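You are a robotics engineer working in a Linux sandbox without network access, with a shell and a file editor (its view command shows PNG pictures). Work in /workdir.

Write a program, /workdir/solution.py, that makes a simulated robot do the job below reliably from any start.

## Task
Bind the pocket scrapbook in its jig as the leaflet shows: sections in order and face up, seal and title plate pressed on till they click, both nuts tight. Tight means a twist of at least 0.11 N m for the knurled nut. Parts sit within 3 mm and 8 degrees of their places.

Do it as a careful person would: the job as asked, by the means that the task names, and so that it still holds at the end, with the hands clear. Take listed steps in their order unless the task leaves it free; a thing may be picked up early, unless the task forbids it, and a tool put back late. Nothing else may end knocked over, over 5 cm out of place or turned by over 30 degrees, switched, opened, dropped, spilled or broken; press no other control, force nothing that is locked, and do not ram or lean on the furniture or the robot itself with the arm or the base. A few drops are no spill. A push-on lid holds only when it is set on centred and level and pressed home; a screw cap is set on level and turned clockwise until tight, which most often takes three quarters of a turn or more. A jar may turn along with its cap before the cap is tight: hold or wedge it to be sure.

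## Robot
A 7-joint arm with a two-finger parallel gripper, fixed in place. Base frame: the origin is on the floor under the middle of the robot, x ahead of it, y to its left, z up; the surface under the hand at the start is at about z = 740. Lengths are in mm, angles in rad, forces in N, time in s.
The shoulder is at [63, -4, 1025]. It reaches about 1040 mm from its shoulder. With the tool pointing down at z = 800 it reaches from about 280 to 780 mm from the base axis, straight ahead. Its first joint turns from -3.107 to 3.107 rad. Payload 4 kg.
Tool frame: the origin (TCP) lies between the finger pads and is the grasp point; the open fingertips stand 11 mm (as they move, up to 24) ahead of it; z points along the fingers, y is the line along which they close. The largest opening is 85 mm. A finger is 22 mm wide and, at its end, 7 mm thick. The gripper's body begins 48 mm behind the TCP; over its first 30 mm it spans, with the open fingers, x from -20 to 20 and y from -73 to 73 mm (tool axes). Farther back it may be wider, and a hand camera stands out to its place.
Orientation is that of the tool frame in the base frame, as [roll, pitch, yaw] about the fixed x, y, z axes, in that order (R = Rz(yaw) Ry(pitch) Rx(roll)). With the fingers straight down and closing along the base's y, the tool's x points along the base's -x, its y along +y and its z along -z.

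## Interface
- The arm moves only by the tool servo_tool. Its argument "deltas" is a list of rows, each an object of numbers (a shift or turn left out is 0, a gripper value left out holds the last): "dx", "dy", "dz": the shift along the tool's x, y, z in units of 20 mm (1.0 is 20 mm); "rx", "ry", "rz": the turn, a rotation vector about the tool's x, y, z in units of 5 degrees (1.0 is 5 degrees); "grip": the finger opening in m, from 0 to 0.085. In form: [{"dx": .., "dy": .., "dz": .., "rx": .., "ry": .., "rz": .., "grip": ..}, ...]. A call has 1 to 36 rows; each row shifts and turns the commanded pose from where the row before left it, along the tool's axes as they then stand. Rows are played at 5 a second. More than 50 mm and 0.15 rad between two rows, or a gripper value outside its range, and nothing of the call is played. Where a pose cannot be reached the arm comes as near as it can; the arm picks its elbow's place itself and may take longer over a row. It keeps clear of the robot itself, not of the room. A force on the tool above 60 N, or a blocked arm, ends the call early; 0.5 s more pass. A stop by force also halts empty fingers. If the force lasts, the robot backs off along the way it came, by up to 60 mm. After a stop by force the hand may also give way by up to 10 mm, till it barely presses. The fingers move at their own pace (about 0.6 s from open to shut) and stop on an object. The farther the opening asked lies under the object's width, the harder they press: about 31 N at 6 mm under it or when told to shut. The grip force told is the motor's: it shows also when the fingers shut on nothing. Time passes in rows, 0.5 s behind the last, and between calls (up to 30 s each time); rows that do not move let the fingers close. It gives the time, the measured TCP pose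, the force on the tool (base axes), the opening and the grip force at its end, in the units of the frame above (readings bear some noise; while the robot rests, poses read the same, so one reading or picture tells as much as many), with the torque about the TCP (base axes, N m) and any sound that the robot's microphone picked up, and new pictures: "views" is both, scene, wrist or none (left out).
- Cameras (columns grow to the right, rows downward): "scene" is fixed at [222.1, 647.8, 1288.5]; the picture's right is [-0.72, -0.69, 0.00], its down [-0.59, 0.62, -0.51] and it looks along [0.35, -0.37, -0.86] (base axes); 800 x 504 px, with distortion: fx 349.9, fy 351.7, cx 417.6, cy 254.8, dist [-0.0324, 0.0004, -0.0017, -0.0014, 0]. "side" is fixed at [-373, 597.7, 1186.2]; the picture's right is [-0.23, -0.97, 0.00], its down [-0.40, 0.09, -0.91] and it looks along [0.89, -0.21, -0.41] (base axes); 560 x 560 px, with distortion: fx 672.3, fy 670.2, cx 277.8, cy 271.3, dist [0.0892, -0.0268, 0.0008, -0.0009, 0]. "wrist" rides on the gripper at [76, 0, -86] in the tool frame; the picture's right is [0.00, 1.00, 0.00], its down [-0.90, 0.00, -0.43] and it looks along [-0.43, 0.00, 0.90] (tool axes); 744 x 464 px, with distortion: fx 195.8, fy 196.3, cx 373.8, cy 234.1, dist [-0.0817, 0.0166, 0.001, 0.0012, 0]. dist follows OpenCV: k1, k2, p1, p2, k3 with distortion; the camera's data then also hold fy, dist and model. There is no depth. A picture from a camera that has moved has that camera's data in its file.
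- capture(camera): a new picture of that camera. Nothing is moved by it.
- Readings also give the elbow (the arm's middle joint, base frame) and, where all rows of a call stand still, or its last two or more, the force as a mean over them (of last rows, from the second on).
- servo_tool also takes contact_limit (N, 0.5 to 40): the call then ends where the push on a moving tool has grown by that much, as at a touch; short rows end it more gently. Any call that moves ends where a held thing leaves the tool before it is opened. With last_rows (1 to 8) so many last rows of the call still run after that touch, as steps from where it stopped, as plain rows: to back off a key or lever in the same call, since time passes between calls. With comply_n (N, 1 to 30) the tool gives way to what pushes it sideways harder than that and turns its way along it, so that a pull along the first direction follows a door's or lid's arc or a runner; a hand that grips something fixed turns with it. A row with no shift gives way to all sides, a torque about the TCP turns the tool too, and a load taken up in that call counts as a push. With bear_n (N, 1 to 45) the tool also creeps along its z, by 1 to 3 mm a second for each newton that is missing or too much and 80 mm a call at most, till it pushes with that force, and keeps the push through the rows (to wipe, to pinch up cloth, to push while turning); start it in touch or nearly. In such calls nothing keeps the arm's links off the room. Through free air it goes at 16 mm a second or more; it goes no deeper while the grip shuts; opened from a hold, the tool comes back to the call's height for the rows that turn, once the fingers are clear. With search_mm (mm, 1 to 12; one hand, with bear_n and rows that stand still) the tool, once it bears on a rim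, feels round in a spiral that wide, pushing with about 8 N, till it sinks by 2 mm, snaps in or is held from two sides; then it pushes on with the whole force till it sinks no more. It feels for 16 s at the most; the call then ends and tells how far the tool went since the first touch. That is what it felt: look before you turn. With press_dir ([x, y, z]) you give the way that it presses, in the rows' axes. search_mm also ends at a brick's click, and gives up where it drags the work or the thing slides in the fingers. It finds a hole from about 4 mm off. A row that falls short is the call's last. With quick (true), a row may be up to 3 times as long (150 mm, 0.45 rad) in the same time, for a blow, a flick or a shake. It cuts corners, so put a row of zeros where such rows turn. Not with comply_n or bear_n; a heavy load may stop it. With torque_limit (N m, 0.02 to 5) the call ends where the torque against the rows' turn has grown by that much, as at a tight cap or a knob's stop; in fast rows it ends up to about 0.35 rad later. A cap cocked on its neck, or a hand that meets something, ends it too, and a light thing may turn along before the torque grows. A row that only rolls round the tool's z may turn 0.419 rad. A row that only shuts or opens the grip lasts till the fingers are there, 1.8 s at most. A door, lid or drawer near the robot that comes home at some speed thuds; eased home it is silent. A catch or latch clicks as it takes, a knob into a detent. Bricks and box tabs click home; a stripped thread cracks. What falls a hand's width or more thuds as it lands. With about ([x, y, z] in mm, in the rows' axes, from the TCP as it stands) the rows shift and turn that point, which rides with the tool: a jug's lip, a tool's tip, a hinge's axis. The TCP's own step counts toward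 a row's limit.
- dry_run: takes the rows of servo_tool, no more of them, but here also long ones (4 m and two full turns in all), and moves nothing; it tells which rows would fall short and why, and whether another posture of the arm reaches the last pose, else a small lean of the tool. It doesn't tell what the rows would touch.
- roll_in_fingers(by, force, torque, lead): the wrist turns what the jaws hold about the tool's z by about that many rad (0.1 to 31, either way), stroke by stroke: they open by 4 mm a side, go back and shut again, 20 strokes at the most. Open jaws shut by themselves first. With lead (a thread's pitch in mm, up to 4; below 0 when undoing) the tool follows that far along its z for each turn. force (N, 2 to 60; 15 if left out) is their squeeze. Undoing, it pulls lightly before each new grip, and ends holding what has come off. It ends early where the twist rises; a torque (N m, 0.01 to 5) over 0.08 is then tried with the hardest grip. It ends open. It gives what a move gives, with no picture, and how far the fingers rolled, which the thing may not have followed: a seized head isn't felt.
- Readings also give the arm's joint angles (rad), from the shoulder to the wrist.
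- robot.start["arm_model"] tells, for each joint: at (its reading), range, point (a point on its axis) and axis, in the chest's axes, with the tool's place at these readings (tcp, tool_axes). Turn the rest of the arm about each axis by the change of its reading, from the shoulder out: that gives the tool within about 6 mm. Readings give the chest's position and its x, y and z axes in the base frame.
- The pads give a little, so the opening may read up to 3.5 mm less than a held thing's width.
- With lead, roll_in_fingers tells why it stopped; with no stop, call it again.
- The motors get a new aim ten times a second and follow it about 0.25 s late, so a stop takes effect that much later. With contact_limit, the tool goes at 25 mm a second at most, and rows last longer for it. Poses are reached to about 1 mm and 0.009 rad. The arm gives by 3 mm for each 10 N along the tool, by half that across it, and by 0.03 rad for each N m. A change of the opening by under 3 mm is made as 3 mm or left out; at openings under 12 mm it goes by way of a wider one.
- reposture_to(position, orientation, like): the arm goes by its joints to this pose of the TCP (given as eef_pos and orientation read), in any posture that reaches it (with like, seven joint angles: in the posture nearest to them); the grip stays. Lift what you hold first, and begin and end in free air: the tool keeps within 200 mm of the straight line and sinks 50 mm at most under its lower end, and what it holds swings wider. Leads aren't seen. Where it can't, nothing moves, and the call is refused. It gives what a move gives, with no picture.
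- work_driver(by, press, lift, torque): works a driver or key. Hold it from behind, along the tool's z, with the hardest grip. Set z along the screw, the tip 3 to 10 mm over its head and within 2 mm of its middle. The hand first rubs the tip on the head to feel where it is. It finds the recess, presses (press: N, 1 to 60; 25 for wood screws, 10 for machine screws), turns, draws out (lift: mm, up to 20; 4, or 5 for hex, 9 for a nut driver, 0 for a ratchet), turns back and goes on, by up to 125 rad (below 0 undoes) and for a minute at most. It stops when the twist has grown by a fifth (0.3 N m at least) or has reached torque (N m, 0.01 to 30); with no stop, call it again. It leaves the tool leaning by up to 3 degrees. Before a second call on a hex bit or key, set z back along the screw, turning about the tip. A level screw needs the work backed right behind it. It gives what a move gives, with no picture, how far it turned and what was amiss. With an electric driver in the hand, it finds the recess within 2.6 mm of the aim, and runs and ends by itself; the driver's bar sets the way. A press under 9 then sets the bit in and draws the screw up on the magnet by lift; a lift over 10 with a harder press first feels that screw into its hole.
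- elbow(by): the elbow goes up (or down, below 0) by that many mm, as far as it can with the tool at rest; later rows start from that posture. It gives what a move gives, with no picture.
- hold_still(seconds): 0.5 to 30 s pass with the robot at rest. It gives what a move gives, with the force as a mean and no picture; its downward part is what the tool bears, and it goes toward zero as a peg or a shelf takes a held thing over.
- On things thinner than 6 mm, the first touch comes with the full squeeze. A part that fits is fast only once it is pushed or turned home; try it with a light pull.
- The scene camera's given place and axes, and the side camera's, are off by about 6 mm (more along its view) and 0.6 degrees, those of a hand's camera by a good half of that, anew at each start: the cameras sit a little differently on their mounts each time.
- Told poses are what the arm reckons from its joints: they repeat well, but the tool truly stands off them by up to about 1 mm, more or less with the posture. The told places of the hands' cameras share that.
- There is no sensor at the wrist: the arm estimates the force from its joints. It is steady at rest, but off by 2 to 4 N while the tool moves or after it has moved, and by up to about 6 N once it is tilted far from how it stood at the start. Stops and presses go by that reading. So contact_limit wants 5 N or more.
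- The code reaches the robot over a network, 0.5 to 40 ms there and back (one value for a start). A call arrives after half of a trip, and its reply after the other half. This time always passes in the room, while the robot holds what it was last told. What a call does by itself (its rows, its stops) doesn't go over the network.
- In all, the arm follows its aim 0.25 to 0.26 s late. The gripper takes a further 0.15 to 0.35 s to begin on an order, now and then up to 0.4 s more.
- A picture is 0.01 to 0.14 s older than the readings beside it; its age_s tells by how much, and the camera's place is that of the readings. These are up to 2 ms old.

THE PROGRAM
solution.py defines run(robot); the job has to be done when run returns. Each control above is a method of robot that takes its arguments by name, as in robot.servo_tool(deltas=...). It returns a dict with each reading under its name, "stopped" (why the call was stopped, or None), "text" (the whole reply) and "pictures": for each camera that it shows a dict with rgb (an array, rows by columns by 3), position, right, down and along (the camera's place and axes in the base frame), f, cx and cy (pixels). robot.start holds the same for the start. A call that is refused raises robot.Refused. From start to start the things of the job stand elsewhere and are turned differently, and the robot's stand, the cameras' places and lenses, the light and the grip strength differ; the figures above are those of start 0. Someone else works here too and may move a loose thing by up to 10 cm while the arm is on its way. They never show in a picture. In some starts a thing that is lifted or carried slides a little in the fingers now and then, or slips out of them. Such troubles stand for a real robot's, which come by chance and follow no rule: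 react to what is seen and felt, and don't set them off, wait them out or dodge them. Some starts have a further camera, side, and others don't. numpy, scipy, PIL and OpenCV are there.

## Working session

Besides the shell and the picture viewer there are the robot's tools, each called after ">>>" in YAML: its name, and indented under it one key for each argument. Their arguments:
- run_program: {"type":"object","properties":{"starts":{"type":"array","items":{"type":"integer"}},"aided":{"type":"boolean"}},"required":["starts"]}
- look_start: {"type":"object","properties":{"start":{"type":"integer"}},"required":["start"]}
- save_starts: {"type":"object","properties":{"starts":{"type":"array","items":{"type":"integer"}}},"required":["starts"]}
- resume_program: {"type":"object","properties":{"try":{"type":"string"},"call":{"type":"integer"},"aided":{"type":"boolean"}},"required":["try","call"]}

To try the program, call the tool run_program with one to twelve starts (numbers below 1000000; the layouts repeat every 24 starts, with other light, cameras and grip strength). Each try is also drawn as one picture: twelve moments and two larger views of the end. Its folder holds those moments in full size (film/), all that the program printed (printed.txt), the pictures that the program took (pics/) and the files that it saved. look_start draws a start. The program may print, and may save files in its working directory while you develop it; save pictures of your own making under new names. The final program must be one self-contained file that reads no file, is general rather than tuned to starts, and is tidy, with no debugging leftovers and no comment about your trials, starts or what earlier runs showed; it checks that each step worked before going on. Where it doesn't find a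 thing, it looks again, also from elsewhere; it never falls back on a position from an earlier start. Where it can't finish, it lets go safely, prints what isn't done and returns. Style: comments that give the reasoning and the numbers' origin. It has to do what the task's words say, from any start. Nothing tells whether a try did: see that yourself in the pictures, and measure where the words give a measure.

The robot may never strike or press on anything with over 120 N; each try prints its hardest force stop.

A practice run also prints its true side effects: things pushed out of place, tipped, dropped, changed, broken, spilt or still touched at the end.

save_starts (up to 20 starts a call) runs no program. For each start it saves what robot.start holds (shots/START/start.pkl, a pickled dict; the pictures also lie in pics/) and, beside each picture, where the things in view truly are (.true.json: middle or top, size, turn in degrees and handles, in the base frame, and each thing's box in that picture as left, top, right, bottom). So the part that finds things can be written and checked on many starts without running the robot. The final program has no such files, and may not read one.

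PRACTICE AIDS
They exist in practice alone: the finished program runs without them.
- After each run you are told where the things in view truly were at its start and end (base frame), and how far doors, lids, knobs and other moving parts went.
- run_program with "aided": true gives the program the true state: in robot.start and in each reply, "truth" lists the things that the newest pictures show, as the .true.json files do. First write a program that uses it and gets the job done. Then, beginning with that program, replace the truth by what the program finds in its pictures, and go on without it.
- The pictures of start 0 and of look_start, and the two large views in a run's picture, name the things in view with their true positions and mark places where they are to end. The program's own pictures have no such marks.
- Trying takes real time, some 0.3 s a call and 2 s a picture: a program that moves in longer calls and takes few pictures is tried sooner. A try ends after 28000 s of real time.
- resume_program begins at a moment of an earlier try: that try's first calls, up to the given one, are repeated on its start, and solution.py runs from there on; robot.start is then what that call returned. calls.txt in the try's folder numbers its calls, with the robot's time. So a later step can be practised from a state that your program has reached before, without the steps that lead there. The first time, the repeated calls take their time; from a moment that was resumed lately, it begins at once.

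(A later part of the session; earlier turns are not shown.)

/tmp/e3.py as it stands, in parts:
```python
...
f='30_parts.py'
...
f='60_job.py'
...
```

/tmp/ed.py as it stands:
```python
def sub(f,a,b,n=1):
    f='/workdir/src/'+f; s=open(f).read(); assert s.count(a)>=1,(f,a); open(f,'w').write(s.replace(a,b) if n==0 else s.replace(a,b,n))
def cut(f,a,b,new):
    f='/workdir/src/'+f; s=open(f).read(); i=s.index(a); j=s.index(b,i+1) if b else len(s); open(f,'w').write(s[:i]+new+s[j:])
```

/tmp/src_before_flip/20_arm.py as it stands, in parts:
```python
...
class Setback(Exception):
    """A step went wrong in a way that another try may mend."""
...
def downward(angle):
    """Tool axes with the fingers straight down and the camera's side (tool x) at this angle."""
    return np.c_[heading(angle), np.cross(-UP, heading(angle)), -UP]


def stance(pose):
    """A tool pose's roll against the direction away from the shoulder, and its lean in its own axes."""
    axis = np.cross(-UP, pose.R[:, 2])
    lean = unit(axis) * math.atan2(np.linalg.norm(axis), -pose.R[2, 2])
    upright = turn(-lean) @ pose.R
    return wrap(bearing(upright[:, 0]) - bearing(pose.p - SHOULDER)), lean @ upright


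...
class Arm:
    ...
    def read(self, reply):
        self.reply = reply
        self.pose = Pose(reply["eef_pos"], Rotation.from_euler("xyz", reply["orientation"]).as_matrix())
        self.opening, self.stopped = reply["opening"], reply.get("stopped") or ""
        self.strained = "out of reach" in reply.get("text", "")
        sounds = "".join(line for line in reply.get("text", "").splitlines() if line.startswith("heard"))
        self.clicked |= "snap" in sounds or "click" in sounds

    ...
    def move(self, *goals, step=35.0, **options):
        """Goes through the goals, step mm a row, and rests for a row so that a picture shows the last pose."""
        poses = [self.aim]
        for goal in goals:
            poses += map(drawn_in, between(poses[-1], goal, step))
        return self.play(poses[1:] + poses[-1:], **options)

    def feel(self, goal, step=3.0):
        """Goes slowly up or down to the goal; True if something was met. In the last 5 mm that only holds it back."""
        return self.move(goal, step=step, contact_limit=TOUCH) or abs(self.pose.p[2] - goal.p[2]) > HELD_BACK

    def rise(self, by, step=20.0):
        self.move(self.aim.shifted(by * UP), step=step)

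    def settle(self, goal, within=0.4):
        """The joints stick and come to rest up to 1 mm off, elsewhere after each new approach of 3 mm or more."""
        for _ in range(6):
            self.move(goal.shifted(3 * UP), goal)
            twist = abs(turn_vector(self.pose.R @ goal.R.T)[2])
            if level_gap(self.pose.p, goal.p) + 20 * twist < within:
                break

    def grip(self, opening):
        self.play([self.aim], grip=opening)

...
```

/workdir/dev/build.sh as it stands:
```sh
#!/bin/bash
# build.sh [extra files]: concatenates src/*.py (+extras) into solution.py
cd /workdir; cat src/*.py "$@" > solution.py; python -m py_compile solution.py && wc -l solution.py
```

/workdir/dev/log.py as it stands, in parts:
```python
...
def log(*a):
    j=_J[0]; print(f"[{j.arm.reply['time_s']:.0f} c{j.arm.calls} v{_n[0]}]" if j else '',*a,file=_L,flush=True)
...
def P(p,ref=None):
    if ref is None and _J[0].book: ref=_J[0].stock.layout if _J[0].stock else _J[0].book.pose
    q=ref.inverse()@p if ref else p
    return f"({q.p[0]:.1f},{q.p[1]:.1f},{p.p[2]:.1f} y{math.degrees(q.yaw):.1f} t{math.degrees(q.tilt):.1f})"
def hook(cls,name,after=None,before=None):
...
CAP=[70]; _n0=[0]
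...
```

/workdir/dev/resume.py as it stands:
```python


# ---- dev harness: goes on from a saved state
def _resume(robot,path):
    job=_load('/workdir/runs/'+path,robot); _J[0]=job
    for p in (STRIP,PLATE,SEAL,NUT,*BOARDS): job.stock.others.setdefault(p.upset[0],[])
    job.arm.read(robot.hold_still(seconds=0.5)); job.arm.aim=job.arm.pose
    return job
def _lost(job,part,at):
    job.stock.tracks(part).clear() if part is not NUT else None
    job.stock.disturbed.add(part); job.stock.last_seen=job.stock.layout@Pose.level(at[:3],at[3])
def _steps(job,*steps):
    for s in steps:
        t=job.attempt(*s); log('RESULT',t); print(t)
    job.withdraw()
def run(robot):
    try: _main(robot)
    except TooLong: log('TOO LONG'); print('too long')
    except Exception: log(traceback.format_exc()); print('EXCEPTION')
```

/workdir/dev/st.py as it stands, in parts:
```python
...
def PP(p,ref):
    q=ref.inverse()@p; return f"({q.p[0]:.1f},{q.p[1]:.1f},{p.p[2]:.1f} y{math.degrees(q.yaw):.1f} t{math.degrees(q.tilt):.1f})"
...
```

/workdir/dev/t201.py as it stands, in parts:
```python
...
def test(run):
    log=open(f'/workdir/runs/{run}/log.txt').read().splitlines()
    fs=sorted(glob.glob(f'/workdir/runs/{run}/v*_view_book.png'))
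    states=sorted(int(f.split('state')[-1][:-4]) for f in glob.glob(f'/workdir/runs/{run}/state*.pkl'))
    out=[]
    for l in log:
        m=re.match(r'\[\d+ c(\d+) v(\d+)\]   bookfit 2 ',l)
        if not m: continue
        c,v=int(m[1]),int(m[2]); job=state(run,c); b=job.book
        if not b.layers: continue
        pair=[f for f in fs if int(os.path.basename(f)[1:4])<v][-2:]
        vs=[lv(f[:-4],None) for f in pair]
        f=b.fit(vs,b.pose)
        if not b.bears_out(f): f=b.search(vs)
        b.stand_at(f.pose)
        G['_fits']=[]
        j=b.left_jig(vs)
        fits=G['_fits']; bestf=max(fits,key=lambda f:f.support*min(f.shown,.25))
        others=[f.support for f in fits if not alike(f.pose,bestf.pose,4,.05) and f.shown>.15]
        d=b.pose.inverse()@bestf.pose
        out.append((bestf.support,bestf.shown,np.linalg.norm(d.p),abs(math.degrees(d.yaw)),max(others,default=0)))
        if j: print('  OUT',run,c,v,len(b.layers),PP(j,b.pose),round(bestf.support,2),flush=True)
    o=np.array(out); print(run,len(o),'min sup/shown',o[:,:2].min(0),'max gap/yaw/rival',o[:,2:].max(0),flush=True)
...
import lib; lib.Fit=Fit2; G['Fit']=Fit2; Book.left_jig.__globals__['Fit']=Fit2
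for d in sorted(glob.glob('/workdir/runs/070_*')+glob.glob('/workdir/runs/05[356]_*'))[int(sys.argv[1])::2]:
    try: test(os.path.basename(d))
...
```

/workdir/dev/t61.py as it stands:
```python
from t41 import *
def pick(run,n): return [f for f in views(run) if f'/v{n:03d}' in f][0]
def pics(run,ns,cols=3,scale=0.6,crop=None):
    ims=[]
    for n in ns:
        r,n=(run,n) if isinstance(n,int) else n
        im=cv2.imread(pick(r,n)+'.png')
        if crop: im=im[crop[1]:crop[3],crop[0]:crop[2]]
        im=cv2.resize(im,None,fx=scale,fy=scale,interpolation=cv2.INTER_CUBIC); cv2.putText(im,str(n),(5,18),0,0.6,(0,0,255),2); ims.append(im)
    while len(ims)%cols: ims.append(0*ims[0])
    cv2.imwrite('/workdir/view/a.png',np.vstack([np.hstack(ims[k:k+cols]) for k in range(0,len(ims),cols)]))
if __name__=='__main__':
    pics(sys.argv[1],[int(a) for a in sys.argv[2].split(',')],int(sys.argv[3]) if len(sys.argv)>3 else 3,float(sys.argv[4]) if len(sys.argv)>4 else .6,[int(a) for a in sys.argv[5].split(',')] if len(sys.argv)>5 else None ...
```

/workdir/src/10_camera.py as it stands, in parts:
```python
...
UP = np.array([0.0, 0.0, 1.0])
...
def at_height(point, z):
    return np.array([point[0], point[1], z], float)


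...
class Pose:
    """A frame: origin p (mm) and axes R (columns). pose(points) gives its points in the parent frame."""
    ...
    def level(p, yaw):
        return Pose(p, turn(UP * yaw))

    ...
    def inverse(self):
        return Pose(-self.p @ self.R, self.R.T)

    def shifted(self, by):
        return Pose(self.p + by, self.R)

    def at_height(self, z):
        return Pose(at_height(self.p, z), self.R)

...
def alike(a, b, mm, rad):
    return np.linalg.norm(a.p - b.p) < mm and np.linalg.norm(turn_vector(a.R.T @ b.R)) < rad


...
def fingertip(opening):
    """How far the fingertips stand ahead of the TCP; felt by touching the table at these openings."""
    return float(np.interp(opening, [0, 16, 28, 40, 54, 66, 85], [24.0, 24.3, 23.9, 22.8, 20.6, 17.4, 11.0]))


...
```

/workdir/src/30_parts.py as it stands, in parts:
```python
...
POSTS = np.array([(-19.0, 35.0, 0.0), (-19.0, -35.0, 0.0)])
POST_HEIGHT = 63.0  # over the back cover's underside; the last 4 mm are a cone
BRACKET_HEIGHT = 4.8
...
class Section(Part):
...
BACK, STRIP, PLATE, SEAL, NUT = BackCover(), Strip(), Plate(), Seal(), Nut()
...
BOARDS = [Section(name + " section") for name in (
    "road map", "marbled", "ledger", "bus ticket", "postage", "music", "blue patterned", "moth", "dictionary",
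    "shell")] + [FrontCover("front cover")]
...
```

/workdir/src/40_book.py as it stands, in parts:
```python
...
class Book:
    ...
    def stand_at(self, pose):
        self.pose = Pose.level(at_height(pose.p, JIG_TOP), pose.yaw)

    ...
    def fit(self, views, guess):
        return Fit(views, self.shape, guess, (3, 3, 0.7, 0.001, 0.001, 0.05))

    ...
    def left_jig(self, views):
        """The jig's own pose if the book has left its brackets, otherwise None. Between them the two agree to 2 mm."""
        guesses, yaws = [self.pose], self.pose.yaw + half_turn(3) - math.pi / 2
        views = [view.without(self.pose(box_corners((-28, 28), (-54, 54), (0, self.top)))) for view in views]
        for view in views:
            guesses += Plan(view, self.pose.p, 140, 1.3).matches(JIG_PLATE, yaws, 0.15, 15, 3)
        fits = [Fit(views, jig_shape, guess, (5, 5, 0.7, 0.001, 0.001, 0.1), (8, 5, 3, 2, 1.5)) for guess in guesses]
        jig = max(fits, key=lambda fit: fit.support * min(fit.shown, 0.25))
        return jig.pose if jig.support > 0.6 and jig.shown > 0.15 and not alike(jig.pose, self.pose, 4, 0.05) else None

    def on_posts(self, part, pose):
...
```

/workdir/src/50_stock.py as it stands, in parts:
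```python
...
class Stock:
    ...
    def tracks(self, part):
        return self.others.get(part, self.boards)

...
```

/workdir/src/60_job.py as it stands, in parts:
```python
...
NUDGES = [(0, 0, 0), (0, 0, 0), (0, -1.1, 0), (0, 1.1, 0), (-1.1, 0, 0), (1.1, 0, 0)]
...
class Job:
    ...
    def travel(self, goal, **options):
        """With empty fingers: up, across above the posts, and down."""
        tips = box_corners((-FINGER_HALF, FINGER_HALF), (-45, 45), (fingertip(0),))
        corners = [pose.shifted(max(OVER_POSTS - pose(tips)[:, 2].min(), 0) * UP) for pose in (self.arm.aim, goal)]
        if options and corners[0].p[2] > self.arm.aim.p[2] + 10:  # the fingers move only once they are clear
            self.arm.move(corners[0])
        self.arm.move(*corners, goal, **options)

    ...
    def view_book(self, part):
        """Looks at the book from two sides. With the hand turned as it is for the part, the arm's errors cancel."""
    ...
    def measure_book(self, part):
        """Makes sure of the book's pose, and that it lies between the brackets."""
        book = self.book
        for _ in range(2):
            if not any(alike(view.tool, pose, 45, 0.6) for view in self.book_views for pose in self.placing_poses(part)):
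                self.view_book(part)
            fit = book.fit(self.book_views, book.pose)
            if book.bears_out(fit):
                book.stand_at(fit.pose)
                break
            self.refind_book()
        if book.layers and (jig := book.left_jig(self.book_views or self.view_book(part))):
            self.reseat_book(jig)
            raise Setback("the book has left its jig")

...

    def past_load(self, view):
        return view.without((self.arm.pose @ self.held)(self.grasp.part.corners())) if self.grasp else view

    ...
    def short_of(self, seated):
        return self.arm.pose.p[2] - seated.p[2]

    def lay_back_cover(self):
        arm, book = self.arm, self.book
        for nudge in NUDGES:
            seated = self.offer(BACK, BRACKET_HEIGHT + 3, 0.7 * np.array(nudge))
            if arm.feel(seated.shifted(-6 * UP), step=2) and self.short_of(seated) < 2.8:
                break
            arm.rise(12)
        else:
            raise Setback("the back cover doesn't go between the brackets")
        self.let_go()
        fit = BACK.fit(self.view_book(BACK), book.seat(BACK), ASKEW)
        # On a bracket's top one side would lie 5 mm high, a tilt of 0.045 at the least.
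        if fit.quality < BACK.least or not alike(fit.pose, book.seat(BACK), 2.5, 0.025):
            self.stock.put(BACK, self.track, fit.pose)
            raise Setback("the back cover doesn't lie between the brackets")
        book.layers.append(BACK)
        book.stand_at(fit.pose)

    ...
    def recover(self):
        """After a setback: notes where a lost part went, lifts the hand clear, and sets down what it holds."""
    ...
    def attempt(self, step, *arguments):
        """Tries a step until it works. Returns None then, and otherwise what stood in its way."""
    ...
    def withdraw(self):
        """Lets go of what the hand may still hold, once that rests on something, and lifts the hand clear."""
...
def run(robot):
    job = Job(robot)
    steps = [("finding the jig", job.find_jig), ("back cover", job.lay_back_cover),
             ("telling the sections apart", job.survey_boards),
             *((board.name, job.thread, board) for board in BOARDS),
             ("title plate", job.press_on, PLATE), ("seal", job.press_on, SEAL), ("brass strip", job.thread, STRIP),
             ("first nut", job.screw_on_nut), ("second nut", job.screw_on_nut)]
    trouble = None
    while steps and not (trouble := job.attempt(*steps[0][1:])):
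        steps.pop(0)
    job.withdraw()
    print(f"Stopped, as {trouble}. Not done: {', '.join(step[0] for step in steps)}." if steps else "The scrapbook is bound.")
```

```bash
cd /workdir/dev; tail -8 /tmp/o0.txt; cat > t202.py <<'EOF'
import sys; src=open('t201.py').read().split("for d in sorted")[0].replace("        d=b.pose.inverse()","        if max(others,default=0)>0.7: print('   ',len(b.layers),[(PP(f.pose,b.pose),round(float(f.support),2),round(float(f.shown),2)) for f in fits if f.support>0.6])\n        d=b.pose.inverse()")
exec(src)
test('070_start281'); test('053_start229')
EOF
timeout 300 python t202.py | cut -c1-420 | head -30
```

```text
070_start274 16 min sup/shown [0.76 0.3 ] max gap/yaw/rival [1.24 0.63 0.8 ]
070_start276 16 min sup/shown [0.82 0.3 ] max gap/yaw/rival [1.08 0.71 0.79]
070_start278 16 min sup/shown [0.86 0.29] max gap/yaw/rival [0.87 1.   0.81]
070_start280 16 min sup/shown [0.82 0.29] max gap/yaw/rival [1.18 0.43 0.75]
070_start282 16 min sup/shown [0.8  0.29] max gap/yaw/rival [1.06 0.17 0.8 ]
  OUT 070_start284 698 205 13 (-4.5,-14.5,758.4 y6.7 t0.0) 0.8
  OUT 070_start284 769 229 13 (-4.5,-14.3,758.3 y6.6 t0.0) 0.79
070_start284 22 min sup/shown [0.79 0.26] max gap/yaw/rival [15.21  6.75  0.8 ]
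    6 [('(0.2,-0.2,757.7 y0.1 t0.0)', 0.92, 0.57), ('(0.2,-0.2,757.7 y0.1 t0.0)', 0.92, 0.57), ('(0.2,-18.2,757.8 y0.1 t0.0)', 0.61, 0.55), ('(0.2,-0.2,757.7 y0.1 t0.0)', 0.92, 0.57), ('(0.2,-11.5,757.7 y0.1 t0.0)', 0.71, 0.58)]
    7 [('(0.2,-0.6,757.7 y-0.1 t0.0)', 0.92, 0.5), ('(0.2,-0.6,757.7 y-0.1 t0.0)', 0.92, 0.5), ('(0.2,-0.6,757.7 y-0.1 t0.0)', 0.92, 0.5), ('(0.2,-12.4,757.8 y-0.0 t0.0)', 0.73, 0.51)]
    8 [('(0.2,-0.4,757.2 y-0.0 t0.0)', 0.87, 0.48), ('(0.2,-0.4,757.2 y-0.0 t0.0)', 0.87, 0.48), ('(0.2,-0.4,757.2 y-0.0 t0.0)', 0.87, 0.48), ('(0.1,-12.3,757.3 y0.0 t0.0)', 0.74, 0.39)]
    13 [('(0.4,-0.3,757.4 y-0.2 t0.0)', 0.9, 0.4), ('(0.4,-0.3,757.4 y-0.2 t0.0)', 0.9, 0.4), ('(0.4,-0.3,757.4 y-0.2 t0.0)', 0.9, 0.4), ('(0.4,-12.7,757.2 y-0.2 t0.0)', 0.89, 0.27)]
070_start281 17 min sup/shown [0.67 0.29] max gap/yaw/rival [1.27 0.74 0.89]
    5 [('(0.1,-0.3,757.7 y0.2 t0.0)', 0.89, 0.59), ('(0.1,-0.3,757.7 y0.2 t0.0)', 0.89, 0.59), ('(0.1,-12.2,757.7 y0.1 t0.0)', 0.71, 0.58), ('(0.1,-0.3,757.7 y0.2 t0.0)', 0.89, 0.59), ('(0.1,-12.2,757.7 y0.1 t0.0)', 0.71, 0.58)]
    6 [('(-0.4,-0.0,757.2 y0.5 t0.0)', 0.92, 0.56), ('(-0.4,-0.0,757.2 y0.5 t0.0)', 0.92, 0.56), ('(-0.3,-11.9,757.3 y0.5 t0.0)', 0.73, 0.55), ('(-0.4,-0.0,757.2 y0.5 t0.0)', 0.92, 0.56), ('(-0.3,-11.9,757.3 y0.5 t0.0)', 0.73, 0.55)]
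    7 [('(-0.2,-0.2,757.5 y0.4 t0.0)', 0.92, 0.52), ('(-0.2,-0.2,757.5 y0.4 t0.0)', 0.92, 0.52), ('(-0.1,-12.2,757.7 y0.5 t0.0)', 0.74, 0.5), ('(-0.2,-0.2,757.5 y0.4 t0.0)', 0.92, 0.52), ('(-0.1,-12.2,757.7 y0.5 t0.0)', 0.74, 0.5)]
    8 [('(-0.2,-0.1,757.5 y0.3 t0.0)', 0.89, 0.51), ('(-0.2,-0.1,757.5 y0.3 t0.0)', 0.89, 0.51), ('(-0.1,-11.9,757.5 y0.3 t0.0)', 0.81, 0.42), ('(-0.2,-0.1,757.5 y0.3 t0.0)', 0.89, 0.51), ('(-0.1,-11.9,757.5 y0.3 t0.0)', 0.82, 0.42)]
    9 [('(-0.4,-0.2,757.5 y0.4 t0.0)', 0.87, 0.46), ('(-0.4,-0.2,757.5 y0.4 t0.0)', 0.87, 0.46), ('(-0.3,-12.0,757.7 y0.4 t0.0)', 0.76, 0.35), ('(-0.4,-0.2,757.5 y0.4 t0.0)', 0.87, 0.46)]
    10 [('(-0.2,-0.3,757.5 y0.3 t0.0)', 0.89, 0.43), ('(-0.2,-0.3,757.5 y0.3 t0.0)', 0.89, 0.43), ('(-0.1,-12.4,757.8 y0.1 t0.0)', 0.8, 0.33), ('(-0.2,-0.3,757.5 y0.3 t0.0)', 0.89, 0.43)]
    11 [('(0.0,-0.0,757.7 y0.4 t0.0)', 0.88, 0.45), ('(0.0,-0.0,757.7 y0.4 t0.0)', 0.88, 0.45), ('(0.1,-11.8,757.6 y0.3 t0.0)', 0.81, 0.32), ('(0.0,-0.0,757.7 y0.4 t0.0)', 0.88, 0.45)]
    12 [('(-0.6,-0.9,757.8 y-0.3 t0.0)', 0.86, 0.43), ('(-0.6,-0.9,757.8 y-0.3 t0.0)', 0.86, 0.43), ('(-0.7,-12.7,758.1 y-0.3 t0.0)', 0.77, 0.35), ('(-0.6,-0.9,757.8 y-0.3 t0.0)', 0.86, 0.43)]
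    13 [('(-0.1,-0.1,757.7 y0.4 t0.0)', 0.92, 0.43), ('(-0.1,-0.1,757.7 y0.4 t0.0)', 0.92, 0.43), ('(-0.1,-0.1,757.7 y0.4 t0.0)', 0.92, 0.43), ('(0.1,-12.4,757.6 y0.4 t0.0)', 0.85, 0.32)]
053_start229 16 min sup/shown [0.86 0.3 ] max gap/yaw/rival [1.05 0.53 0.85]
```

```bash
cd /workdir; cat > /tmp/e3.py <<'EOF'
import sys; sys.path.insert(0,'/tmp')
from ed import *
sub('40_book.py','''        jig = max(fits, key=lambda fit: fit.support * min(fit.shown, 0.25))
        return jig.pose if jig.support > 0.6 and jig.shown > 0.15 and not alike(jig.pose, self.pose, 4, 0.05) else None
''','''        jig = max(fits, key=lambda fit: fit.support ** 2 * min(fit.shown, 0.5))
        return jig.pose if jig.support > 0.6 and not alike(jig.pose, self.pose, 4, 0.05) else None
''')
cut('60_job.py','        if book.layers and (jig :=','    def past_load(self, view):','''        # With one end of the jig hidden, a bracket can pass for the plate's edge, so a look from the side has to agree.
        if book.layers and book.left_jig(views := self.book_views or self.view_book(part)):
            if jig := book.left_jig(views + self.view_book(BOARDS[0] if part is NUT else BACK)):
                self.reseat_book(jig)
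                raise Setback("the book has left its jig")

    def reseat_book(self, jig):
        """Lifts the book back between the brackets. The fingers go down beside it till they hold the back cover."""
        arm, book, width = self.arm, self.book, 2 * BACK.half[0]
        holds = [Pose(fingertip(width) * UP, downward(side)) for side in Section.sides]
        hold = min(holds, key=lambda hold: abs(stance(book.pose @ hold)[0]))
        self.travel((book.pose @ hold).shifted(POST_HEIGHT * UP), grip=72)
        arm.feel((book.pose @ hold).shifted(-12 * UP), step=5)
        # They stop on the jig or on a bracket, and reach farther as they shut.
        height = self.short_of(book.pose @ hold) + fingertip(width) - fingertip(72)
        if height > BRACKET_HEIGHT + 2:
            raise Setback("the fingers don't get round the book")
        hold = hold.shifted((height + 0.5) * UP)
        arm.move(book.pose @ hold)
        arm.grip(width - 10)
        arm.rise(BRACKET_HEIGHT + 5, step=4)
        for nudge in NUDGES:
            seated = jig.shifted(0.7 * jig.R @ nudge) @ hold
            arm.settle(seated.shifted((BRACKET_HEIGHT + 3) * UP))
            if arm.feel(seated.shifted(-11 * UP), step=2) and self.short_of(seated) < 2.8:
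                break
        arm.grip(72)
        book.stand_at(jig)

''')
sub('60_job.py','''("first nut", job.screw_on_nut), ("second nut", job.screw_on_nut)]''','''("first nut", job.screw_on_nut), ("second nut", job.screw_on_nut),
             ("making sure that the book is in its jig", job.measure_book, FRONT)]''')
EOF
python /tmp/e3.py; grep -n "^BOARDS\|^BACK\|FRONT" src/*.py | head; sed -n 120,140p dev/log.py; sed -n '/^class Plate/,/^class Nut/p' src/30_parts.py | grep -n "sides"; cat runs/070_start284/calls.txt | sed -n '832,842p' | cut -c1-150
```

```text
src/30_parts.py:575:BACK, STRIP, PLATE, SEAL, NUT = BackCover(), Strip(), Plate(), Seal(), Nut()
src/30_parts.py:580:BOARDS = [Section(name + " section") for name in (
src/50_stock.py:7:RACKS_END, FREE_SIDE, FREE_FRONT, FREE_BACK = 330.0, 410.0, -185.0, 170.0
src/50_stock.py:266:        round_racks = (room > 3) & (np.abs(x) < RACKS_END) & (FREE_FRONT + 35 < y) & (y < FREE_BACK)
src/50_stock.py:276:        if FREE_FRONT < self.layout.local(pose.p)[1] < FREE_BACK:
src/60_job.py:881:             ("making sure that the book is in its jig", job.measure_book, FRONT)]
hook(Arm,'grip',lambda r,self,opening:sys._getframe(2).f_code.co_name=='grip_on' and log('  grip',round(opening),self.opening,self.reply['force']))
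hook(Job,'refind_book',before=lambda *a:log(' REFIND BOOK'))
hook(Job,'touch',lambda r,self,point:log(' TOUCH',round(r,1)))
hook(Job,'reach_down',lambda r,self,track,grasp:(not r or grasp.part.small or grasp.cover<6) and log('  reach_down',r,P(track.pose),'over goal',round(track.pose.local(self.arm.pose.p)[2]-grasp.tool.p[2],1)))
hook(Job,'offer',lambda r,self,part,height,nudge=(0,0,0):(any(nudge) or part.small) and log('  offer',nudge,P(self.arm.pose),'goal',P(r)))
hook(Job,'recover',before=lambda self:log(' recover',type(sys.exc_info()[1]).__name__,P(self.arm.pose),self.arm.opening))
hook(Arm,'straighten',lambda r,self,*a:log('  straighten swivel',round(self.swivel(),2)))
hook(Job,'nut_is_on',lambda r,self:r and log('  NUT IS ON'))
hook(Arm,'raise_elbow',before=lambda self:abs(self.swivel())>.35 and log('  elbow',round(self.swivel(),2)))
hook(Job,'look_at_seal',lambda r,self:log('  SEAL close-up',P(r,self.book.seat(SEAL))))
_oi=Setback.__init__
def _si(self,m): log('SETBACK',m); _oi(self,m)
Setback.__init__=_si
_run=run
def run(robot):
    for name in ('servo_tool','roll_in_fingers','capture'):
        def wrapped(_f=getattr(robot,name),**k):
            try: return _f(**k)
            except robot.Refused as e: log('REFUSED',e); raise
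        try: setattr(robot,name,wrapped)
        except Exception: pass
832 1384.7 s servo_tool
833 1385.8 s servo_tool
834 1428.7 s roll_in_fingers
835 1430.0 s servo_tool
836 1430.9 s servo_tool
837 1432.6 s servo_tool
838 1434.4 s servo_tool
839 1435.3 s servo_tool
840 1436.7 s servo_tool
```

```bash
cd /workdir; cat > /tmp/e4.py <<'EOF'
import sys; sys.path.insert(0,'/tmp')
from ed import *
sub('60_job.py','self.view_book(BOARDS[0] if part is NUT else BACK)','self.view_book(BACK)')
sub('60_job.py','job.measure_book, FRONT)','job.measure_book, NUT)')
EOF
python /tmp/e4.py
cat >> dev/log.py <<'EOF'
hook(Book,'left_jig',lambda r,self,views:r and log('  LEFT JIG',len(views),P(r),'book',P(self.pose)))
hook(Job,'reseat_book',lambda r,self,jig:log('  RESEATED',P(self.arm.pose)))
EOF
cat > /tmp/m.py <<'EOF'
def _main(robot):
    CAP[0]=40
    job=_resume(robot,'070_start284/state627.pkl'); b=job.book
    b.nuts.append(POSTS[1]); b.stand_at(job.stock.layout@Pose.level((6,15,0),math.radians(-6.7)))
    _steps(job,(job.measure_book,NUT))
EOF
bash dev/build.sh dev/log.py dev/resume.py /tmp/m.py
```

```text
2825 solution.py
```

>>> resume_program:
  try: "070_start284"
  call: 840

```text
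start 284: the program ran to its end; ended at 1509 s after 46 calls; force stops 0; side effects: none; picture: runs/071_start284/film.png
truly, at the start (base frame, mm): binding jig middle [375.0, 470.0, 751.0], turned 0.0 degrees; back cover middle [210.0, 329.0, 783.0], turned 150.0 degrees; road map section middle [582.0, 479.0, 753.0], turned 11.0 degrees; marbled section middle [28.0, 356.0, 753.0], turned 4.0 degrees; ledger section middle [615.0, 343.0, 753.0], turned 15.0 degrees; bus ticket section middle [196.0, 505.0, 753.0], turned 2.0 degrees; postage section middle [668.0, 499.0, 753.0], turned 11.0 degrees; music section middle [116.0, 361.0, 753.0], turned 4.0 degrees; blue patterned section middle [497.0, 458.0, 753.0], turned 15.0 degrees; moth section middle [21.0, 496.0, 753.0], turned 2.0 degrees; dictionary section middle [700.0, 363.0, 753.0], turned 11.0 degrees; shell section middle [108.0, 501.0, 753.0], turned 4.0 degrees; front cover middle [529.0, 322.0, 753.0], turned 13.0 degrees; brass spine strip middle [429.0, 615.0, 752.0], turned 63.0 degrees; bee seal medallion middle [309.0, 326.0, 754.0], turned 16.0 degrees; title plate middle [371.0, 343.0, 753.0], turned 16.0 degrees
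truly, at the end (base frame, mm): binding jig middle [375.0, 470.0, 751.0], turned 0.0 degrees; back cover middle [375.0, 469.0, 789.0], turned 0.0 degrees; road map section middle [374.0, 469.0, 763.0], turned 0.0 degrees; marbled section middle [375.0, 469.0, 768.0], turned 0.0 degrees; ledger section middle [375.0, 469.0, 772.0], turned 0.0 degrees; bus ticket section middle [375.0, 469.0, 777.0], turned 0.0 degrees; postage section middle [375.0, 469.0, 781.0], turned 0.0 degrees; music section middle [375.0, 469.0, 785.0], turned 0.0 degrees; blue patterned section middle [374.0, 469.0, 790.0], turned 0.0 degrees; moth section middle [375.0, 469.0, 794.0], turned 0.0 degrees; dictionary section middle [375.0, 470.0, 799.0], turned 0.0 degrees; shell section middle [375.0, 470.0, 803.0], turned 0.0 degrees; front cover middle [375.0, 470.0, 808.0], turned 0.0 degrees; brass spine strip middle [356.0, 470.0, 810.0], turned -180.0 degrees; bee seal medallion middle [384.0, 446.0, 812.0], turned 0.0 degrees; title plate middle [383.0, 494.0, 811.0], turned 0.0 degrees
None
```

```bash
cd /workdir; cut -c1-200 runs/071_start284/log.txt | head -50; cd dev; ls ../runs/071_start284/v*.png | wc -l; python t61.py 071_start284 0,4,6,7,8,9 3 0.7
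```

```text
[1438 c628 v0] == measure_book nut cpu 1
[1442 c632 v2]   bookfit WEAK 2 [-0.99 -1.7 ] -1.3 sup 0.31 shown 0.89
[1442 c632 v2]  REFIND BOOK
[1446 c637 v4]   search (20.2,-8.1,757.6 y-58.1 t0.0) 0.53 1.0
[1455 c642 v6]   search (20.9,-7.4,757.8 y-58.2 t0.0) 0.48 1.0
[1464 c647 v8]   search (20.2,-8.2,757.8 y-58.3 t0.0) 0.55 1.0
[1472 c651 v10]   bookfit 2 [0.09 1.29] 0.5 sup 0.52 shown 0.97
[1472 c651 v10]   LEFT JIG 2 (0.1,-0.1,757.7 y0.0 t0.0) book (21.4,-7.6,758.0 y-57.7 t0.0)
[1477 c655 v12]   LEFT JIG 4 (-0.1,-0.3,757.4 y-0.1 t0.0) book (21.4,-7.6,758.0 y-57.7 t0.0)
[1487 c657 v12]   feel reseat_book True above goal 12.6 side [-0.23  0.26] F [1.6, -0.6, 2.1]
[1500 c666 v12]   feel reseat_book True above goal 11.2 side [ 0.63 -0.02] F [0.0, 0.0, -2.1]
[1501 c667 v12]   RESEATED (0.6,-0.2,783.6 y89.9 t0.0)
[1501 c667 v12] SETBACK the book has left its jig
[1501 c667 v12]  recover NoneType (0.6,-0.2,783.6 y89.9 t0.0) 72.4
[1507 c672 v14]   bookfit 2 [-0.74  0.48] 0.3 sup 0.66 shown 0.98
[1507 c672 v14] RESULT None
14
```

View /workdir/view/a.png

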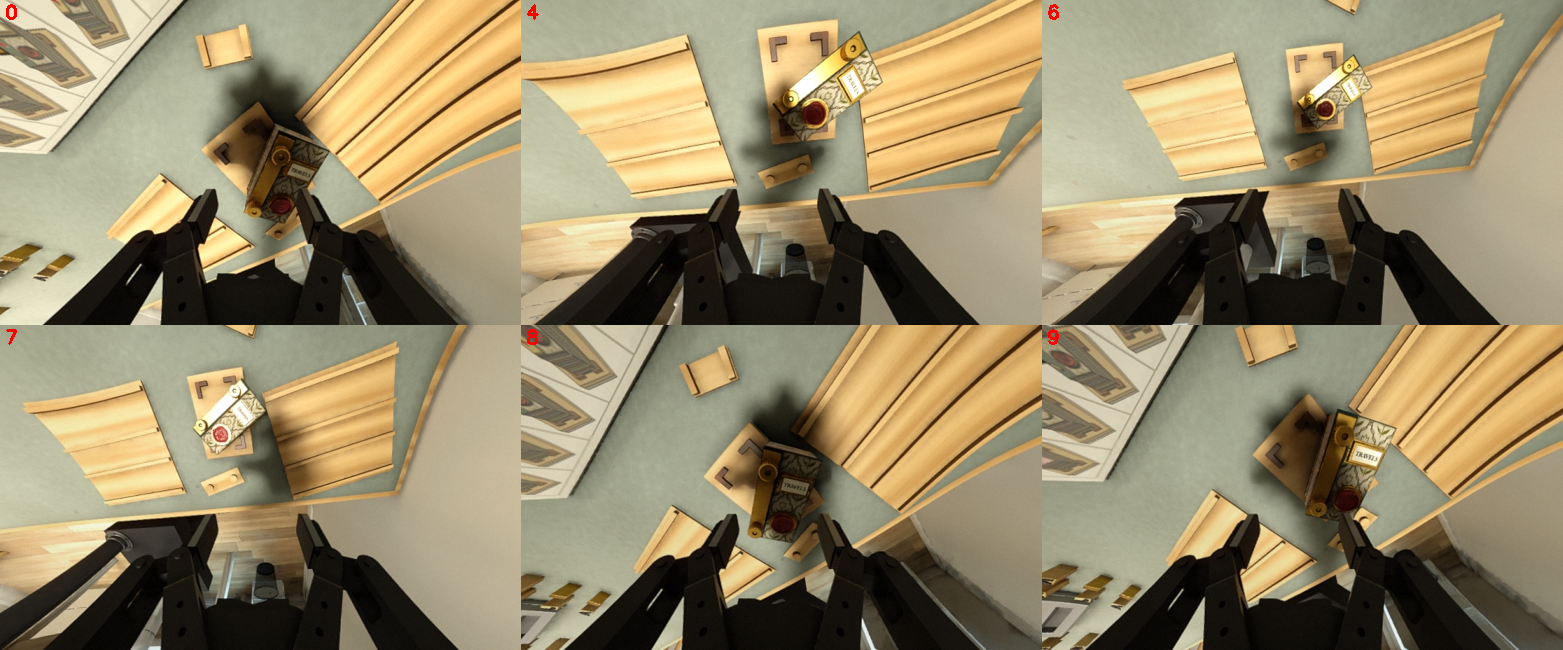

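```bash
cd /workdir; grep -h "  search (" runs/0[3-7]*/log.txt | awk '{print $(NF-1)}' | sort | uniq -c | tr '\n' ' '; echo; grep "  search (" runs/0[3-7]*/log.txt | awk '$(NF-1)<0.55' | cut -c1-130 | head -40
cat > /tmp/m.py <<'EOF'
def _main(robot):
    CAP[0]=50
    job=_resume(robot,'070_start284/state627.pkl'); b=job.book
    job.stock.tracks(NUT).clear(); job.stock.disturbed.add(NUT)
    job.stock.last_seen=job.arm.pose.at_height(775)@Pose((0,0,0),np.diag([1,-1,-1]))
    job.recover()
    _steps(job,(job.screw_on_nut,),(job.measure_book,NUT))
EOF
bash dev/build.sh dev/log.py dev/resume.py /tmp/m.py; sed -n '644,648p' runs/070_start284/calls.txt
```

```text
      1 0.32       4 0.33       4 0.34       7 0.35       7 0.36      17 0.37      13 0.38      15 0.39      17 0.4      10 0.41       6 0.42      12 0.43      14 0.44       7 0.45      10 0.46       1 0.47       6 0.48       2 0.49       4 0.5       4 0.53       4 0.54       4 0.55       1 0.56       2 0.57       5 0.58       2 0.59       4 0.61       5 0.62       5 0.63       4 0.64       2 0.65       7 0.66       9 0.67       2 0.68       5 0.69       4 0.7       1 0.71       3 0.72       3 0.73       3 0.74       2 0.75       5 0.76       2 0.79       1 0.81       1 0.82       3 0.85       2 0.87       2 0.88       2 0.89       6 0.9       1 0.91 
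runs/031_start120/log.txt:[4594 c2418 v682]   search (-2.8,3.0,760.7 y0.5 t0.0) 0.53 1.0
runs/031_start123/log.txt:[3320 c2005 v591]   search (1.0,-45.1,760.1 y-9.1 t0.0) 0.48 1.0
runs/031_start123/log.txt:[3328 c2010 v593]   search (1.2,-44.9,760.1 y-8.8 t0.0) 0.48 1.0
runs/031_start123/log.txt:[3387 c2041 v601]   search (1.9,-47.9,761.7 y-7.2 t0.0) 0.54 1.0
runs/031_start123/log.txt:[3488 c2082 v610]   search (-0.1,0.6,759.1 y-0.0 t0.0) 0.48 0.66
runs/031_start123/log.txt:[3495 c2087 v612]   search (-0.1,0.6,759.1 y0.0 t0.0) 0.48 0.66
runs/031_start123/log.txt:[3503 c2092 v614]   search (207.7,-107.5,758.4 y79.3 t0.0) 0.35 1.0
runs/031_start125/log.txt:[6700 c3039 v1064]   search (5.7,-17.7,758.3 y7.6 t0.0) 0.37 1.0
runs/031_start125/log.txt:[6708 c3044 v1066]   search (-72.8,-30.9,757.8 y-83.3 t0.0) 0.38 0.98
runs/031_start125/log.txt:[6717 c3049 v1068]   search (-67.5,-33.3,757.6 y-82.9 t0.0) 0.43 1.0
runs/031_start125/log.txt:[6769 c3077 v1074]   search (6.4,-16.2,758.1 y6.4 t0.0) 0.35 1.0
runs/031_start125/log.txt:[6778 c3082 v1076]   search (6.7,-16.2,758.0 y6.0 t0.0) 0.37 1.0
runs/031_start125/log.txt:[6787 c3087 v1078]   search (-83.7,26.4,758.0 y-91.9 t0.0) 0.4 1.0
runs/031_start125/log.txt:[6835 c3115 v1084]   search (6.9,-16.0,758.3 y5.5 t0.0) 0.34 1.0
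runs/031_start125/log.txt:[6843 c3120 v1086]   search (6.3,-16.2,758.0 y6.4 t0.0) 0.37 1.0
runs/031_start125/log.txt:[6852 c3125 v1088]   search (-84.0,24.1,757.6 y-87.8 t0.0) 0.46 1.0
runs/031_start125/log.txt:[6900 c3153 v1094]   search (6.3,-16.1,757.9 y6.1 t0.0) 0.38 1.0
runs/031_start125/log.txt:[6909 c3158 v1096]   search (6.5,-16.2,757.9 y5.9 t0.0) 0.37 1.0
runs/031_start125/log.txt:[6918 c3163 v1098]   search (-84.5,23.9,757.7 y-88.0 t0.0) 0.41 1.0
runs/031_start125/log.txt:[6966 c3191 v1104]   search (6.2,-16.2,757.7 y6.3 t0.0) 0.36 1.0
runs/031_start125/log.txt:[6975 c3196 v1106]   search (6.5,-16.4,758.1 y6.4 t0.0) 0.39 1.0
runs/031_start125/log.txt:[6984 c3201 v1108]   search (-81.1,23.3,758.0 y-88.8 t0.0) 0.39 1.0
runs/031_start125/log.txt:[7033 c3229 v1114]   search (6.4,-16.3,757.9 y6.2 t0.0) 0.37 1.0
runs/031_start125/log.txt:[7042 c3234 v1116]   search (6.3,-16.3,757.9 y6.4 t0.0) 0.39 1.0
runs/031_start125/log.txt:[7050 c3239 v1118]   search (6.1,-16.5,757.8 y6.4 t0.0) 0.42 1.0
runs/031_start125/log.txt:[7098 c3267 v1124]   search (6.1,-16.4,757.8 y6.4 t0.0) 0.4 1.0
runs/031_start125/log.txt:[7106 c3272 v1126]   search (6.3,-16.3,758.2 y6.4 t0.0) 0.38 1.0
runs/031_start125/log.txt:[7114 c3277 v1128]   search (-85.5,24.6,757.7 y-86.5 t0.0) 0.39 1.0
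runs/031_start125/log.txt:[7163 c3305 v1134]   search (6.3,-16.3,758.0 y6.2 t0.0) 0.37 1.0
runs/031_start125/log.txt:[7171 c3310 v1136]   search (6.5,-16.1,757.8 y6.3 t0.0) 0.4 1.0
runs/031_start125/log.txt:[7180 c3315 v1138]   search (-83.3,24.3,757.9 y-87.1 t0.0) 0.4 1.0
runs/031_start125/log.txt:[7230 c3344 v1144]   search (6.4,-16.2,757.8 y6.1 t0.0) 0.39 1.0
runs/031_start125/log.txt:[7239 c3349 v1146]   search (6.3,-16.4,758.2 y6.4 t0.0) 0.37 1.0
runs/031_start125/log.txt:[7247 c3354 v1148]   search (-82.4,24.7,757.4 y-86.9 t0.0) 0.4 1.0
runs/031_start125/log.txt:[7296 c3382 v1154]   search (6.2,-16.5,758.1 y6.5 t0.0) 0.37 1.0
runs/031_start125/log.txt:[7305 c3387 v1156]   search (6.3,-16.4,758.1 y6.3 t0.0) 0.37 1.0
runs/031_start125/log.txt:[7314 c3392 v1158]   search (-83.2,23.9,758.0 y-87.5 t0.0) 0.41 1.0
runs/031_start125/log.txt:[7363 c3420 v1164]   search (6.1,-16.5,758.0 y6.3 t0.0) 0.38 1.0
runs/031_start125/log.txt:[7371 c3425 v1166]   search (6.5,-16.4,758.1 y6.4 t0.0) 0.39 1.0
runs/031_start125/log.txt:[7380 c3430 v1168]   search (-85.4,24.6,757.7 y-86.4 t0.0) 0.4 1.0
2827 solution.py
644 996.8 s servo_tool
645 996.8 s capture
646 998.5 s servo_tool
647 1001.8 s servo_tool
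648 1004.3 s servo_tool
```

>>> resume_program:
  try: "070_start284"
  call: 646

```text
start 284: the program ran to its end; ended at 1317 s after 116 calls; force stops 0; side effects: none; picture: runs/072_start284/film.png
truly, at the start (base frame, mm): binding jig middle [375.0, 470.0, 751.0], turned 0.0 degrees; back cover middle [210.0, 329.0, 783.0], turned 150.0 degrees; road map section middle [582.0, 479.0, 753.0], turned 11.0 degrees; marbled section middle [28.0, 356.0, 753.0], turned 4.0 degrees; ledger section middle [615.0, 343.0, 753.0], turned 15.0 degrees; bus ticket section middle [196.0, 505.0, 753.0], turned 2.0 degrees; postage section middle [668.0, 499.0, 753.0], turned 11.0 degrees; music section middle [116.0, 361.0, 753.0], turned 4.0 degrees; blue patterned section middle [497.0, 458.0, 753.0], turned 15.0 degrees; moth section middle [21.0, 496.0, 753.0], turned 2.0 degrees; dictionary section middle [700.0, 363.0, 753.0], turned 11.0 degrees; shell section middle [108.0, 501.0, 753.0], turned 4.0 degrees; front cover middle [529.0, 322.0, 753.0], turned 13.0 degrees; brass spine strip middle [429.0, 615.0, 752.0], turned 63.0 degrees; bee seal medallion middle [309.0, 326.0, 754.0], turned 16.0 degrees; title plate middle [371.0, 343.0, 753.0], turned 16.0 degrees
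truly, at the end (base frame, mm): binding jig middle [375.0, 470.0, 751.0], turned 0.0 degrees; back cover middle [375.0, 470.0, 789.0], turned 0.0 degrees; road map section middle [375.0, 470.0, 763.0], turned 0.0 degrees; marbled section middle [374.0, 470.0, 768.0], turned 1.0 degrees; ledger section middle [375.0, 470.0, 772.0], turned 0.0 degrees; bus ticket section middle [375.0, 470.0, 777.0], turned 1.0 degrees; postage section middle [375.0, 470.0, 781.0], turned 0.0 degrees; music section middle [375.0, 470.0, 785.0], turned 0.0 degrees; blue patterned section middle [374.0, 470.0, 790.0], turned 1.0 degrees; moth section middle [374.0, 470.0, 794.0], turned 1.0 degrees; dictionary section middle [374.0, 470.0, 799.0], turned 1.0 degrees; shell section middle [375.0, 470.0, 803.0], turned 1.0 degrees; front cover middle [375.0, 470.0, 808.0], turned 1.0 degrees; brass spine strip middle [355.0, 470.0, 810.0], turned -179.0 degrees; bee seal medallion middle [384.0, 446.0, 812.0], turned 1.0 degrees; title plate middle [383.0, 494.0, 811.0], turned 1.0 degrees
None
None
```

```bash
cd /workdir; cut -c1-200 runs/072_start284/log.txt | head -60; ls runs/031_start123/state*.pkl 2>/dev/null | tail -3; ls runs/031_start123/v58[89]* runs/031_start123/v59[0-2]* runs/031_start125/v106[2-4]*; grep "==" runs/031_start123/log.txt | tail -3; grep "==" runs/031_start125/log.txt | tail -3
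```

```text
[1000 c628 v0]  recover NoneType (-47.5,95.5,797.2 y60.6 t0.4) 6.4
[1003 c629 v0] == screw_on_nut cpu 1
[1006 c633 v2]   bookfit 2 [-0.69 -0.77] -0.1 sup 0.7 shown 0.89
[1009 c635 v3]   note nut []
[1009 c635 v3]   note tipped nut [('(-53.0,84.8,755.4 y70.4 t0.0)', 0.72)]
[1014 c637 v4]   note tipped nut [('(-53.1,84.9,755.4 y63.7 t0.0)', 0.86)]
[1016 c639 v5]   locate q 0.88 (-53.1,85.0,758.4 y63.0 t0.0) from (-53.1,84.9,755.4 y63.7 t0.0)
[1021 c642 v5]  grasp nut (-53.1,85.0,758.4 y63.0 t0.0) side 0 lean [  0. -15.] roll -2 cover 2.0 open 21 at [-3.  0.] doubt 2.8
[1025 c644 v5]   feel reach_down True above goal 9.9 side [0.75 1.77] F [-0.4, -0.6, 0.9]
[1026 c645 v5]   reach_down True (-53.1,85.0,758.0 y63.0 t0.0) over goal -0.7
[1026 c646 v5]   grip 6 6.0 [-0.2, -0.3, -0.1]
[1028 c647 v5]   grip 21 20.8 [-0.3, -0.3, 0.0]
[1034 c652 v6]   note tipped nut [('(-52.6,85.0,758.0 y63.4 t0.0)', 0.86)]
[1036 c654 v7]   locate q 0.88 (-52.6,85.1,758.4 y62.5 t0.0) from (-52.6,85.0,758.0 y63.4 t0.0)
[1040 c657 v7]  grasp nut (-52.6,85.1,758.4 y62.5 t0.0) side 0 lean [  0. -15.] roll -2 cover 2.0 open 21 at [-3.  0.] doubt 2.8
[1044 c659 v7]   feel reach_down True above goal 10.0 side [-0.03  1.81] F [0.4, 0.6, 1.4]
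[1045 c660 v7]   reach_down True (-52.6,85.1,758.1 y62.5 t0.0) over goal -0.7
[1046 c661 v7]   grip 6 6.0 [1.2, 1.1, -0.4]
[1047 c662 v7]   grip 21 20.8 [1.0, 0.6, -0.3]
[1051 c666 v8]   note tipped nut [('(-52.2,86.5,758.0 y66.7 t0.0)', 0.86)]
[1052 c668 v9]   locate q 0.88 (-53.1,84.9,755.4 y66.9 t0.0) from (-52.2,86.5,758.0 y66.7 t0.0)
[1052 c668 v9]  DRAG tipped nut (-53.1,84.9,755.4 y66.9 t0.0)
[1060 c671 v9]   feel drag True above goal 11.6 side [ 0.33 -0.04] F [0.8, -1.5, 1.9]
[1062 c672 v9]   wiped [ 9.7  23.04  0.  ] (-40.0,113.5,765.7 y64.5 t10.1) [2.4, -3.0, 0.5]
[1066 c677 v10]   note nut [('(-50.9,88.7,750.5 y-0.3 t0.0)', 0.91)]
[1066 c677 v10]   note tipped nut []
[1075 c679 v11]   note nut [('(-49.5,88.6,750.5 y-0.3 t0.0)', 0.91)]
[1076 c681 v12]   locate q 0.79 (-49.5,88.6,750.5 y-0.2 t0.0) from (-49.5,88.6,750.5 y-0.3 t0.0)
[1077 c682 v12]  grasp nut (-49.5,88.6,750.5 y-0.2 t0.0) side 285 lean [0. 0.] roll -140 cover 9.0 open 30 at [0. 0.] doubt 1.8
[1081 c684 v12]   feel reach_down True above goal 8.9 side [ 0.52 -0.47] F [0.2, -1.0, 2.6]
[1082 c685 v12]   reach_down True (-49.5,88.6,750.5 y-0.2 t0.0) over goal 0.1
[1083 c686 v12]   grip 6 15.2 [0.5, -1.5, 0.1]
[1083 c687 v13]   hold [-0.18  0.66 -0.01] [0.16 0.07 0.29] seen [-0.74  1.18  0.07] sup 0.87 0.84 op 15.2
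[1085 c689 v14]   bookfit WEAK 1 [0.18 0.16] -0.0 sup 0.48 shown 0.58
[1086 c690 v14]  REFIND BOOK
[1090 c695 v16]   search (0.5,0.0,757.8 y0.5 t0.0) 0.69 1.0
[1099 c697 v17]   hold [-0.07  0.72  0.5 ] [0.16 0.06 0.29] seen [-0.63  1.24  0.58] sup 0.26 0.55 op 15.2
[1099 c697 v17]   bookfit 1 [-1.28  0.39] 0.4 sup 0.63 shown 0.86
[1101 c699 v17]   offer (0, 0, 0) (-17.5,-34.4,853.9 y60.1 t0.1) goal (-17.8,-34.6,836.3 y60.2 t0.2)
[1104 c701 v17]   feel set_nut True above goal 10.0 side [-0.42 -0.19] F [2.4, -0.5, 0.8]
[1113 c709 v17]   feel set_nut True above goal 5.5 side [0.29 0.09] F [-0.1, -0.6, 0.7]
[1115 c710 v17]   bear 8 (-17.4,-34.3,841.6 y60.6 t0.7) [-0.9, -2.7, 7.4] False
[1158 c716 v17]   roll (-18.3,-34.4,840.1 y-100.9 t0.4) [0.16, 0.37, -0.12] op 24.0 sw 0.33 j7 -2.391 ['fingers rolled: 10.001', 'strokes: 4']
[1205 c722 v17]   roll (-18.5,-35.2,841.3 y-100.6 t0.3) [0.27, 0.4, -0.13] op 24.4 sw 0.33 j7 -2.393 ['fingers rolled: 10.001', 'strokes: 4']
[1251 c728 v17]   roll (-18.9,-35.3,841.2 y-100.1 t0.6) [-0.01, -0.09, -0.12] op 24.8 sw 0.32 j7 -2.377 ['fingers rolled: 10.001', 'strokes: 4']
[1304 c733 v17] STOP the twist at the wrist rose to the torque asked for (-18.0,-34.5,841.8 y33.8 t0.2) [1.7, 0.5, -0.1] 24.0
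[1304 c733 v17]   roll (-18.0,-34.5,841.8 y33.8 t0.2) [0.03, -0.02, 0.1] op 24.0 sw -0.1 j7 -0.45 ['fingers rolled: 8.622', 'strokes: 5', 'stopped: the twist at the wrist rose to the torque asked for'
[1310 c737 v17]   feel touch True above goal 4.9 side [-0.17  0.22] F [2.3, 0.5, 2.7]
[1310 c737 v17]  TOUCH 0.9
[1311 c738 v17] RESULT None
[1311 c738 v17] == measure_book nut cpu 16
[1314 c742 v19]   bookfit 2 [-0.94  0.48] -0.2 sup 0.67 shown 0.89
[1314 c742 v19] RESULT None
runs/031_start123/v588_look_past_load.json
runs/031_start123/v588_look_past_load.png
runs/031_start123/v589_look_past_load.json
runs/031_start123/v589_look_past_load.png
runs/031_start123/v590_look_past_load.json
runs/031_start123/v590_look_past_load.png
runs/031_start123/v591_look_past_load.json
runs/031_start123/v591_look_past_load.png
runs/031_start123/v592_look_past_load.json
runs/031_start123/v592_look_past_load.png
runs/031_start125/v1062_look_past_load.json
runs/031_start125/v1062_look_past_load.png
runs/031_start125/v1063_look_past_load.json
runs/031_start125/v1063_look_past_load.png
runs/031_start125/v1064_look_past_load.json
runs/031_start125/v1064_look_past_load.png
[1972 c1064 v291] == thread brass strip cpu 624
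[2315 c1311 v336] == screw_on_nut cpu 683
[2874 c1685 v472] == screw_on_nut cpu 769
[5626 c2608 v888] == thread brass strip cpu 2282
[6369 c2956 v1049] == screw_on_nut cpu 2616
[7198 c3321 v1138] == screw_on_nut cpu 2745
```

```bash
cd /workdir; grep "==" runs/070_start283/log.txt | cut -c1-70 | tr '\n' ';'
cat > /tmp/m.py <<'EOF'
def _displace(job,dx,dy,deg):
    global NUDGES
    job.measure_book(BOARDS[0]); jig=job.book.pose; keep=NUDGES; NUDGES=keep[:1]
    job.reseat_book(jig@Pose.level((dx,dy,0),math.radians(deg))); NUDGES=keep
    job.book.pose=jig; job.recover(); log('DISPLACED',dx,dy,deg)
def _main(robot):
    CAP[0]=30
    job=_resume(robot,'070_start283/state'+str(CALL)+'.pkl')
    for d in ((6,0,0),(0,-7,0),(-5,4,6),(12,-20,-25),(-2,0,0)):
        _displace(job,*d)
        t=job.attempt(job.measure_book,BOARDS[0]); log('RESULT',t,P(job.book.pose))
    job.withdraw()
EOF
```

```text
[0 c0 v0] == find_jig cpu 0;[35 c17 v8] == lay_back_cover cpu 6;[80 c49 v18] == new cpu 13;[133 c85 v36] == thread road map section cpu 24;[170 c113 v46] == thread marbled section cpu 25;[198 c136 v54] == thread ledger section cpu 27;[237 c168 v64] == thread bus ticket section cpu 29;[272 c197 v72] == thread postage section cpu 30;[327 c242 v83] == thread music section cpu 33;[354 c265 v91] == thread blue patterned section cpu 34;[384 c292 v99] == thread moth section cpu 35;[413 c315 v107] == thread dictionary section cpu 37;[441 c339 v115] == thread shell section cpu 38;[470 c363 v123] == thread front cover cpu 39;[497 c386 v131] == press_on title plate cpu 41;[534 c415 v138] == press_on seal cpu 42;[575 c447 v146] == thread brass strip cpu 43;[649 c511 v163] == screw_on_nut cpu 48;[945 c616 v175] == screw_on_nut cpu 51;
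```

```bash
cd /workdir; echo "CALL=339" >> /tmp/m.py; bash dev/build.sh dev/log.py dev/resume.py /tmp/m.py
```

```text
2833 solution.py
```

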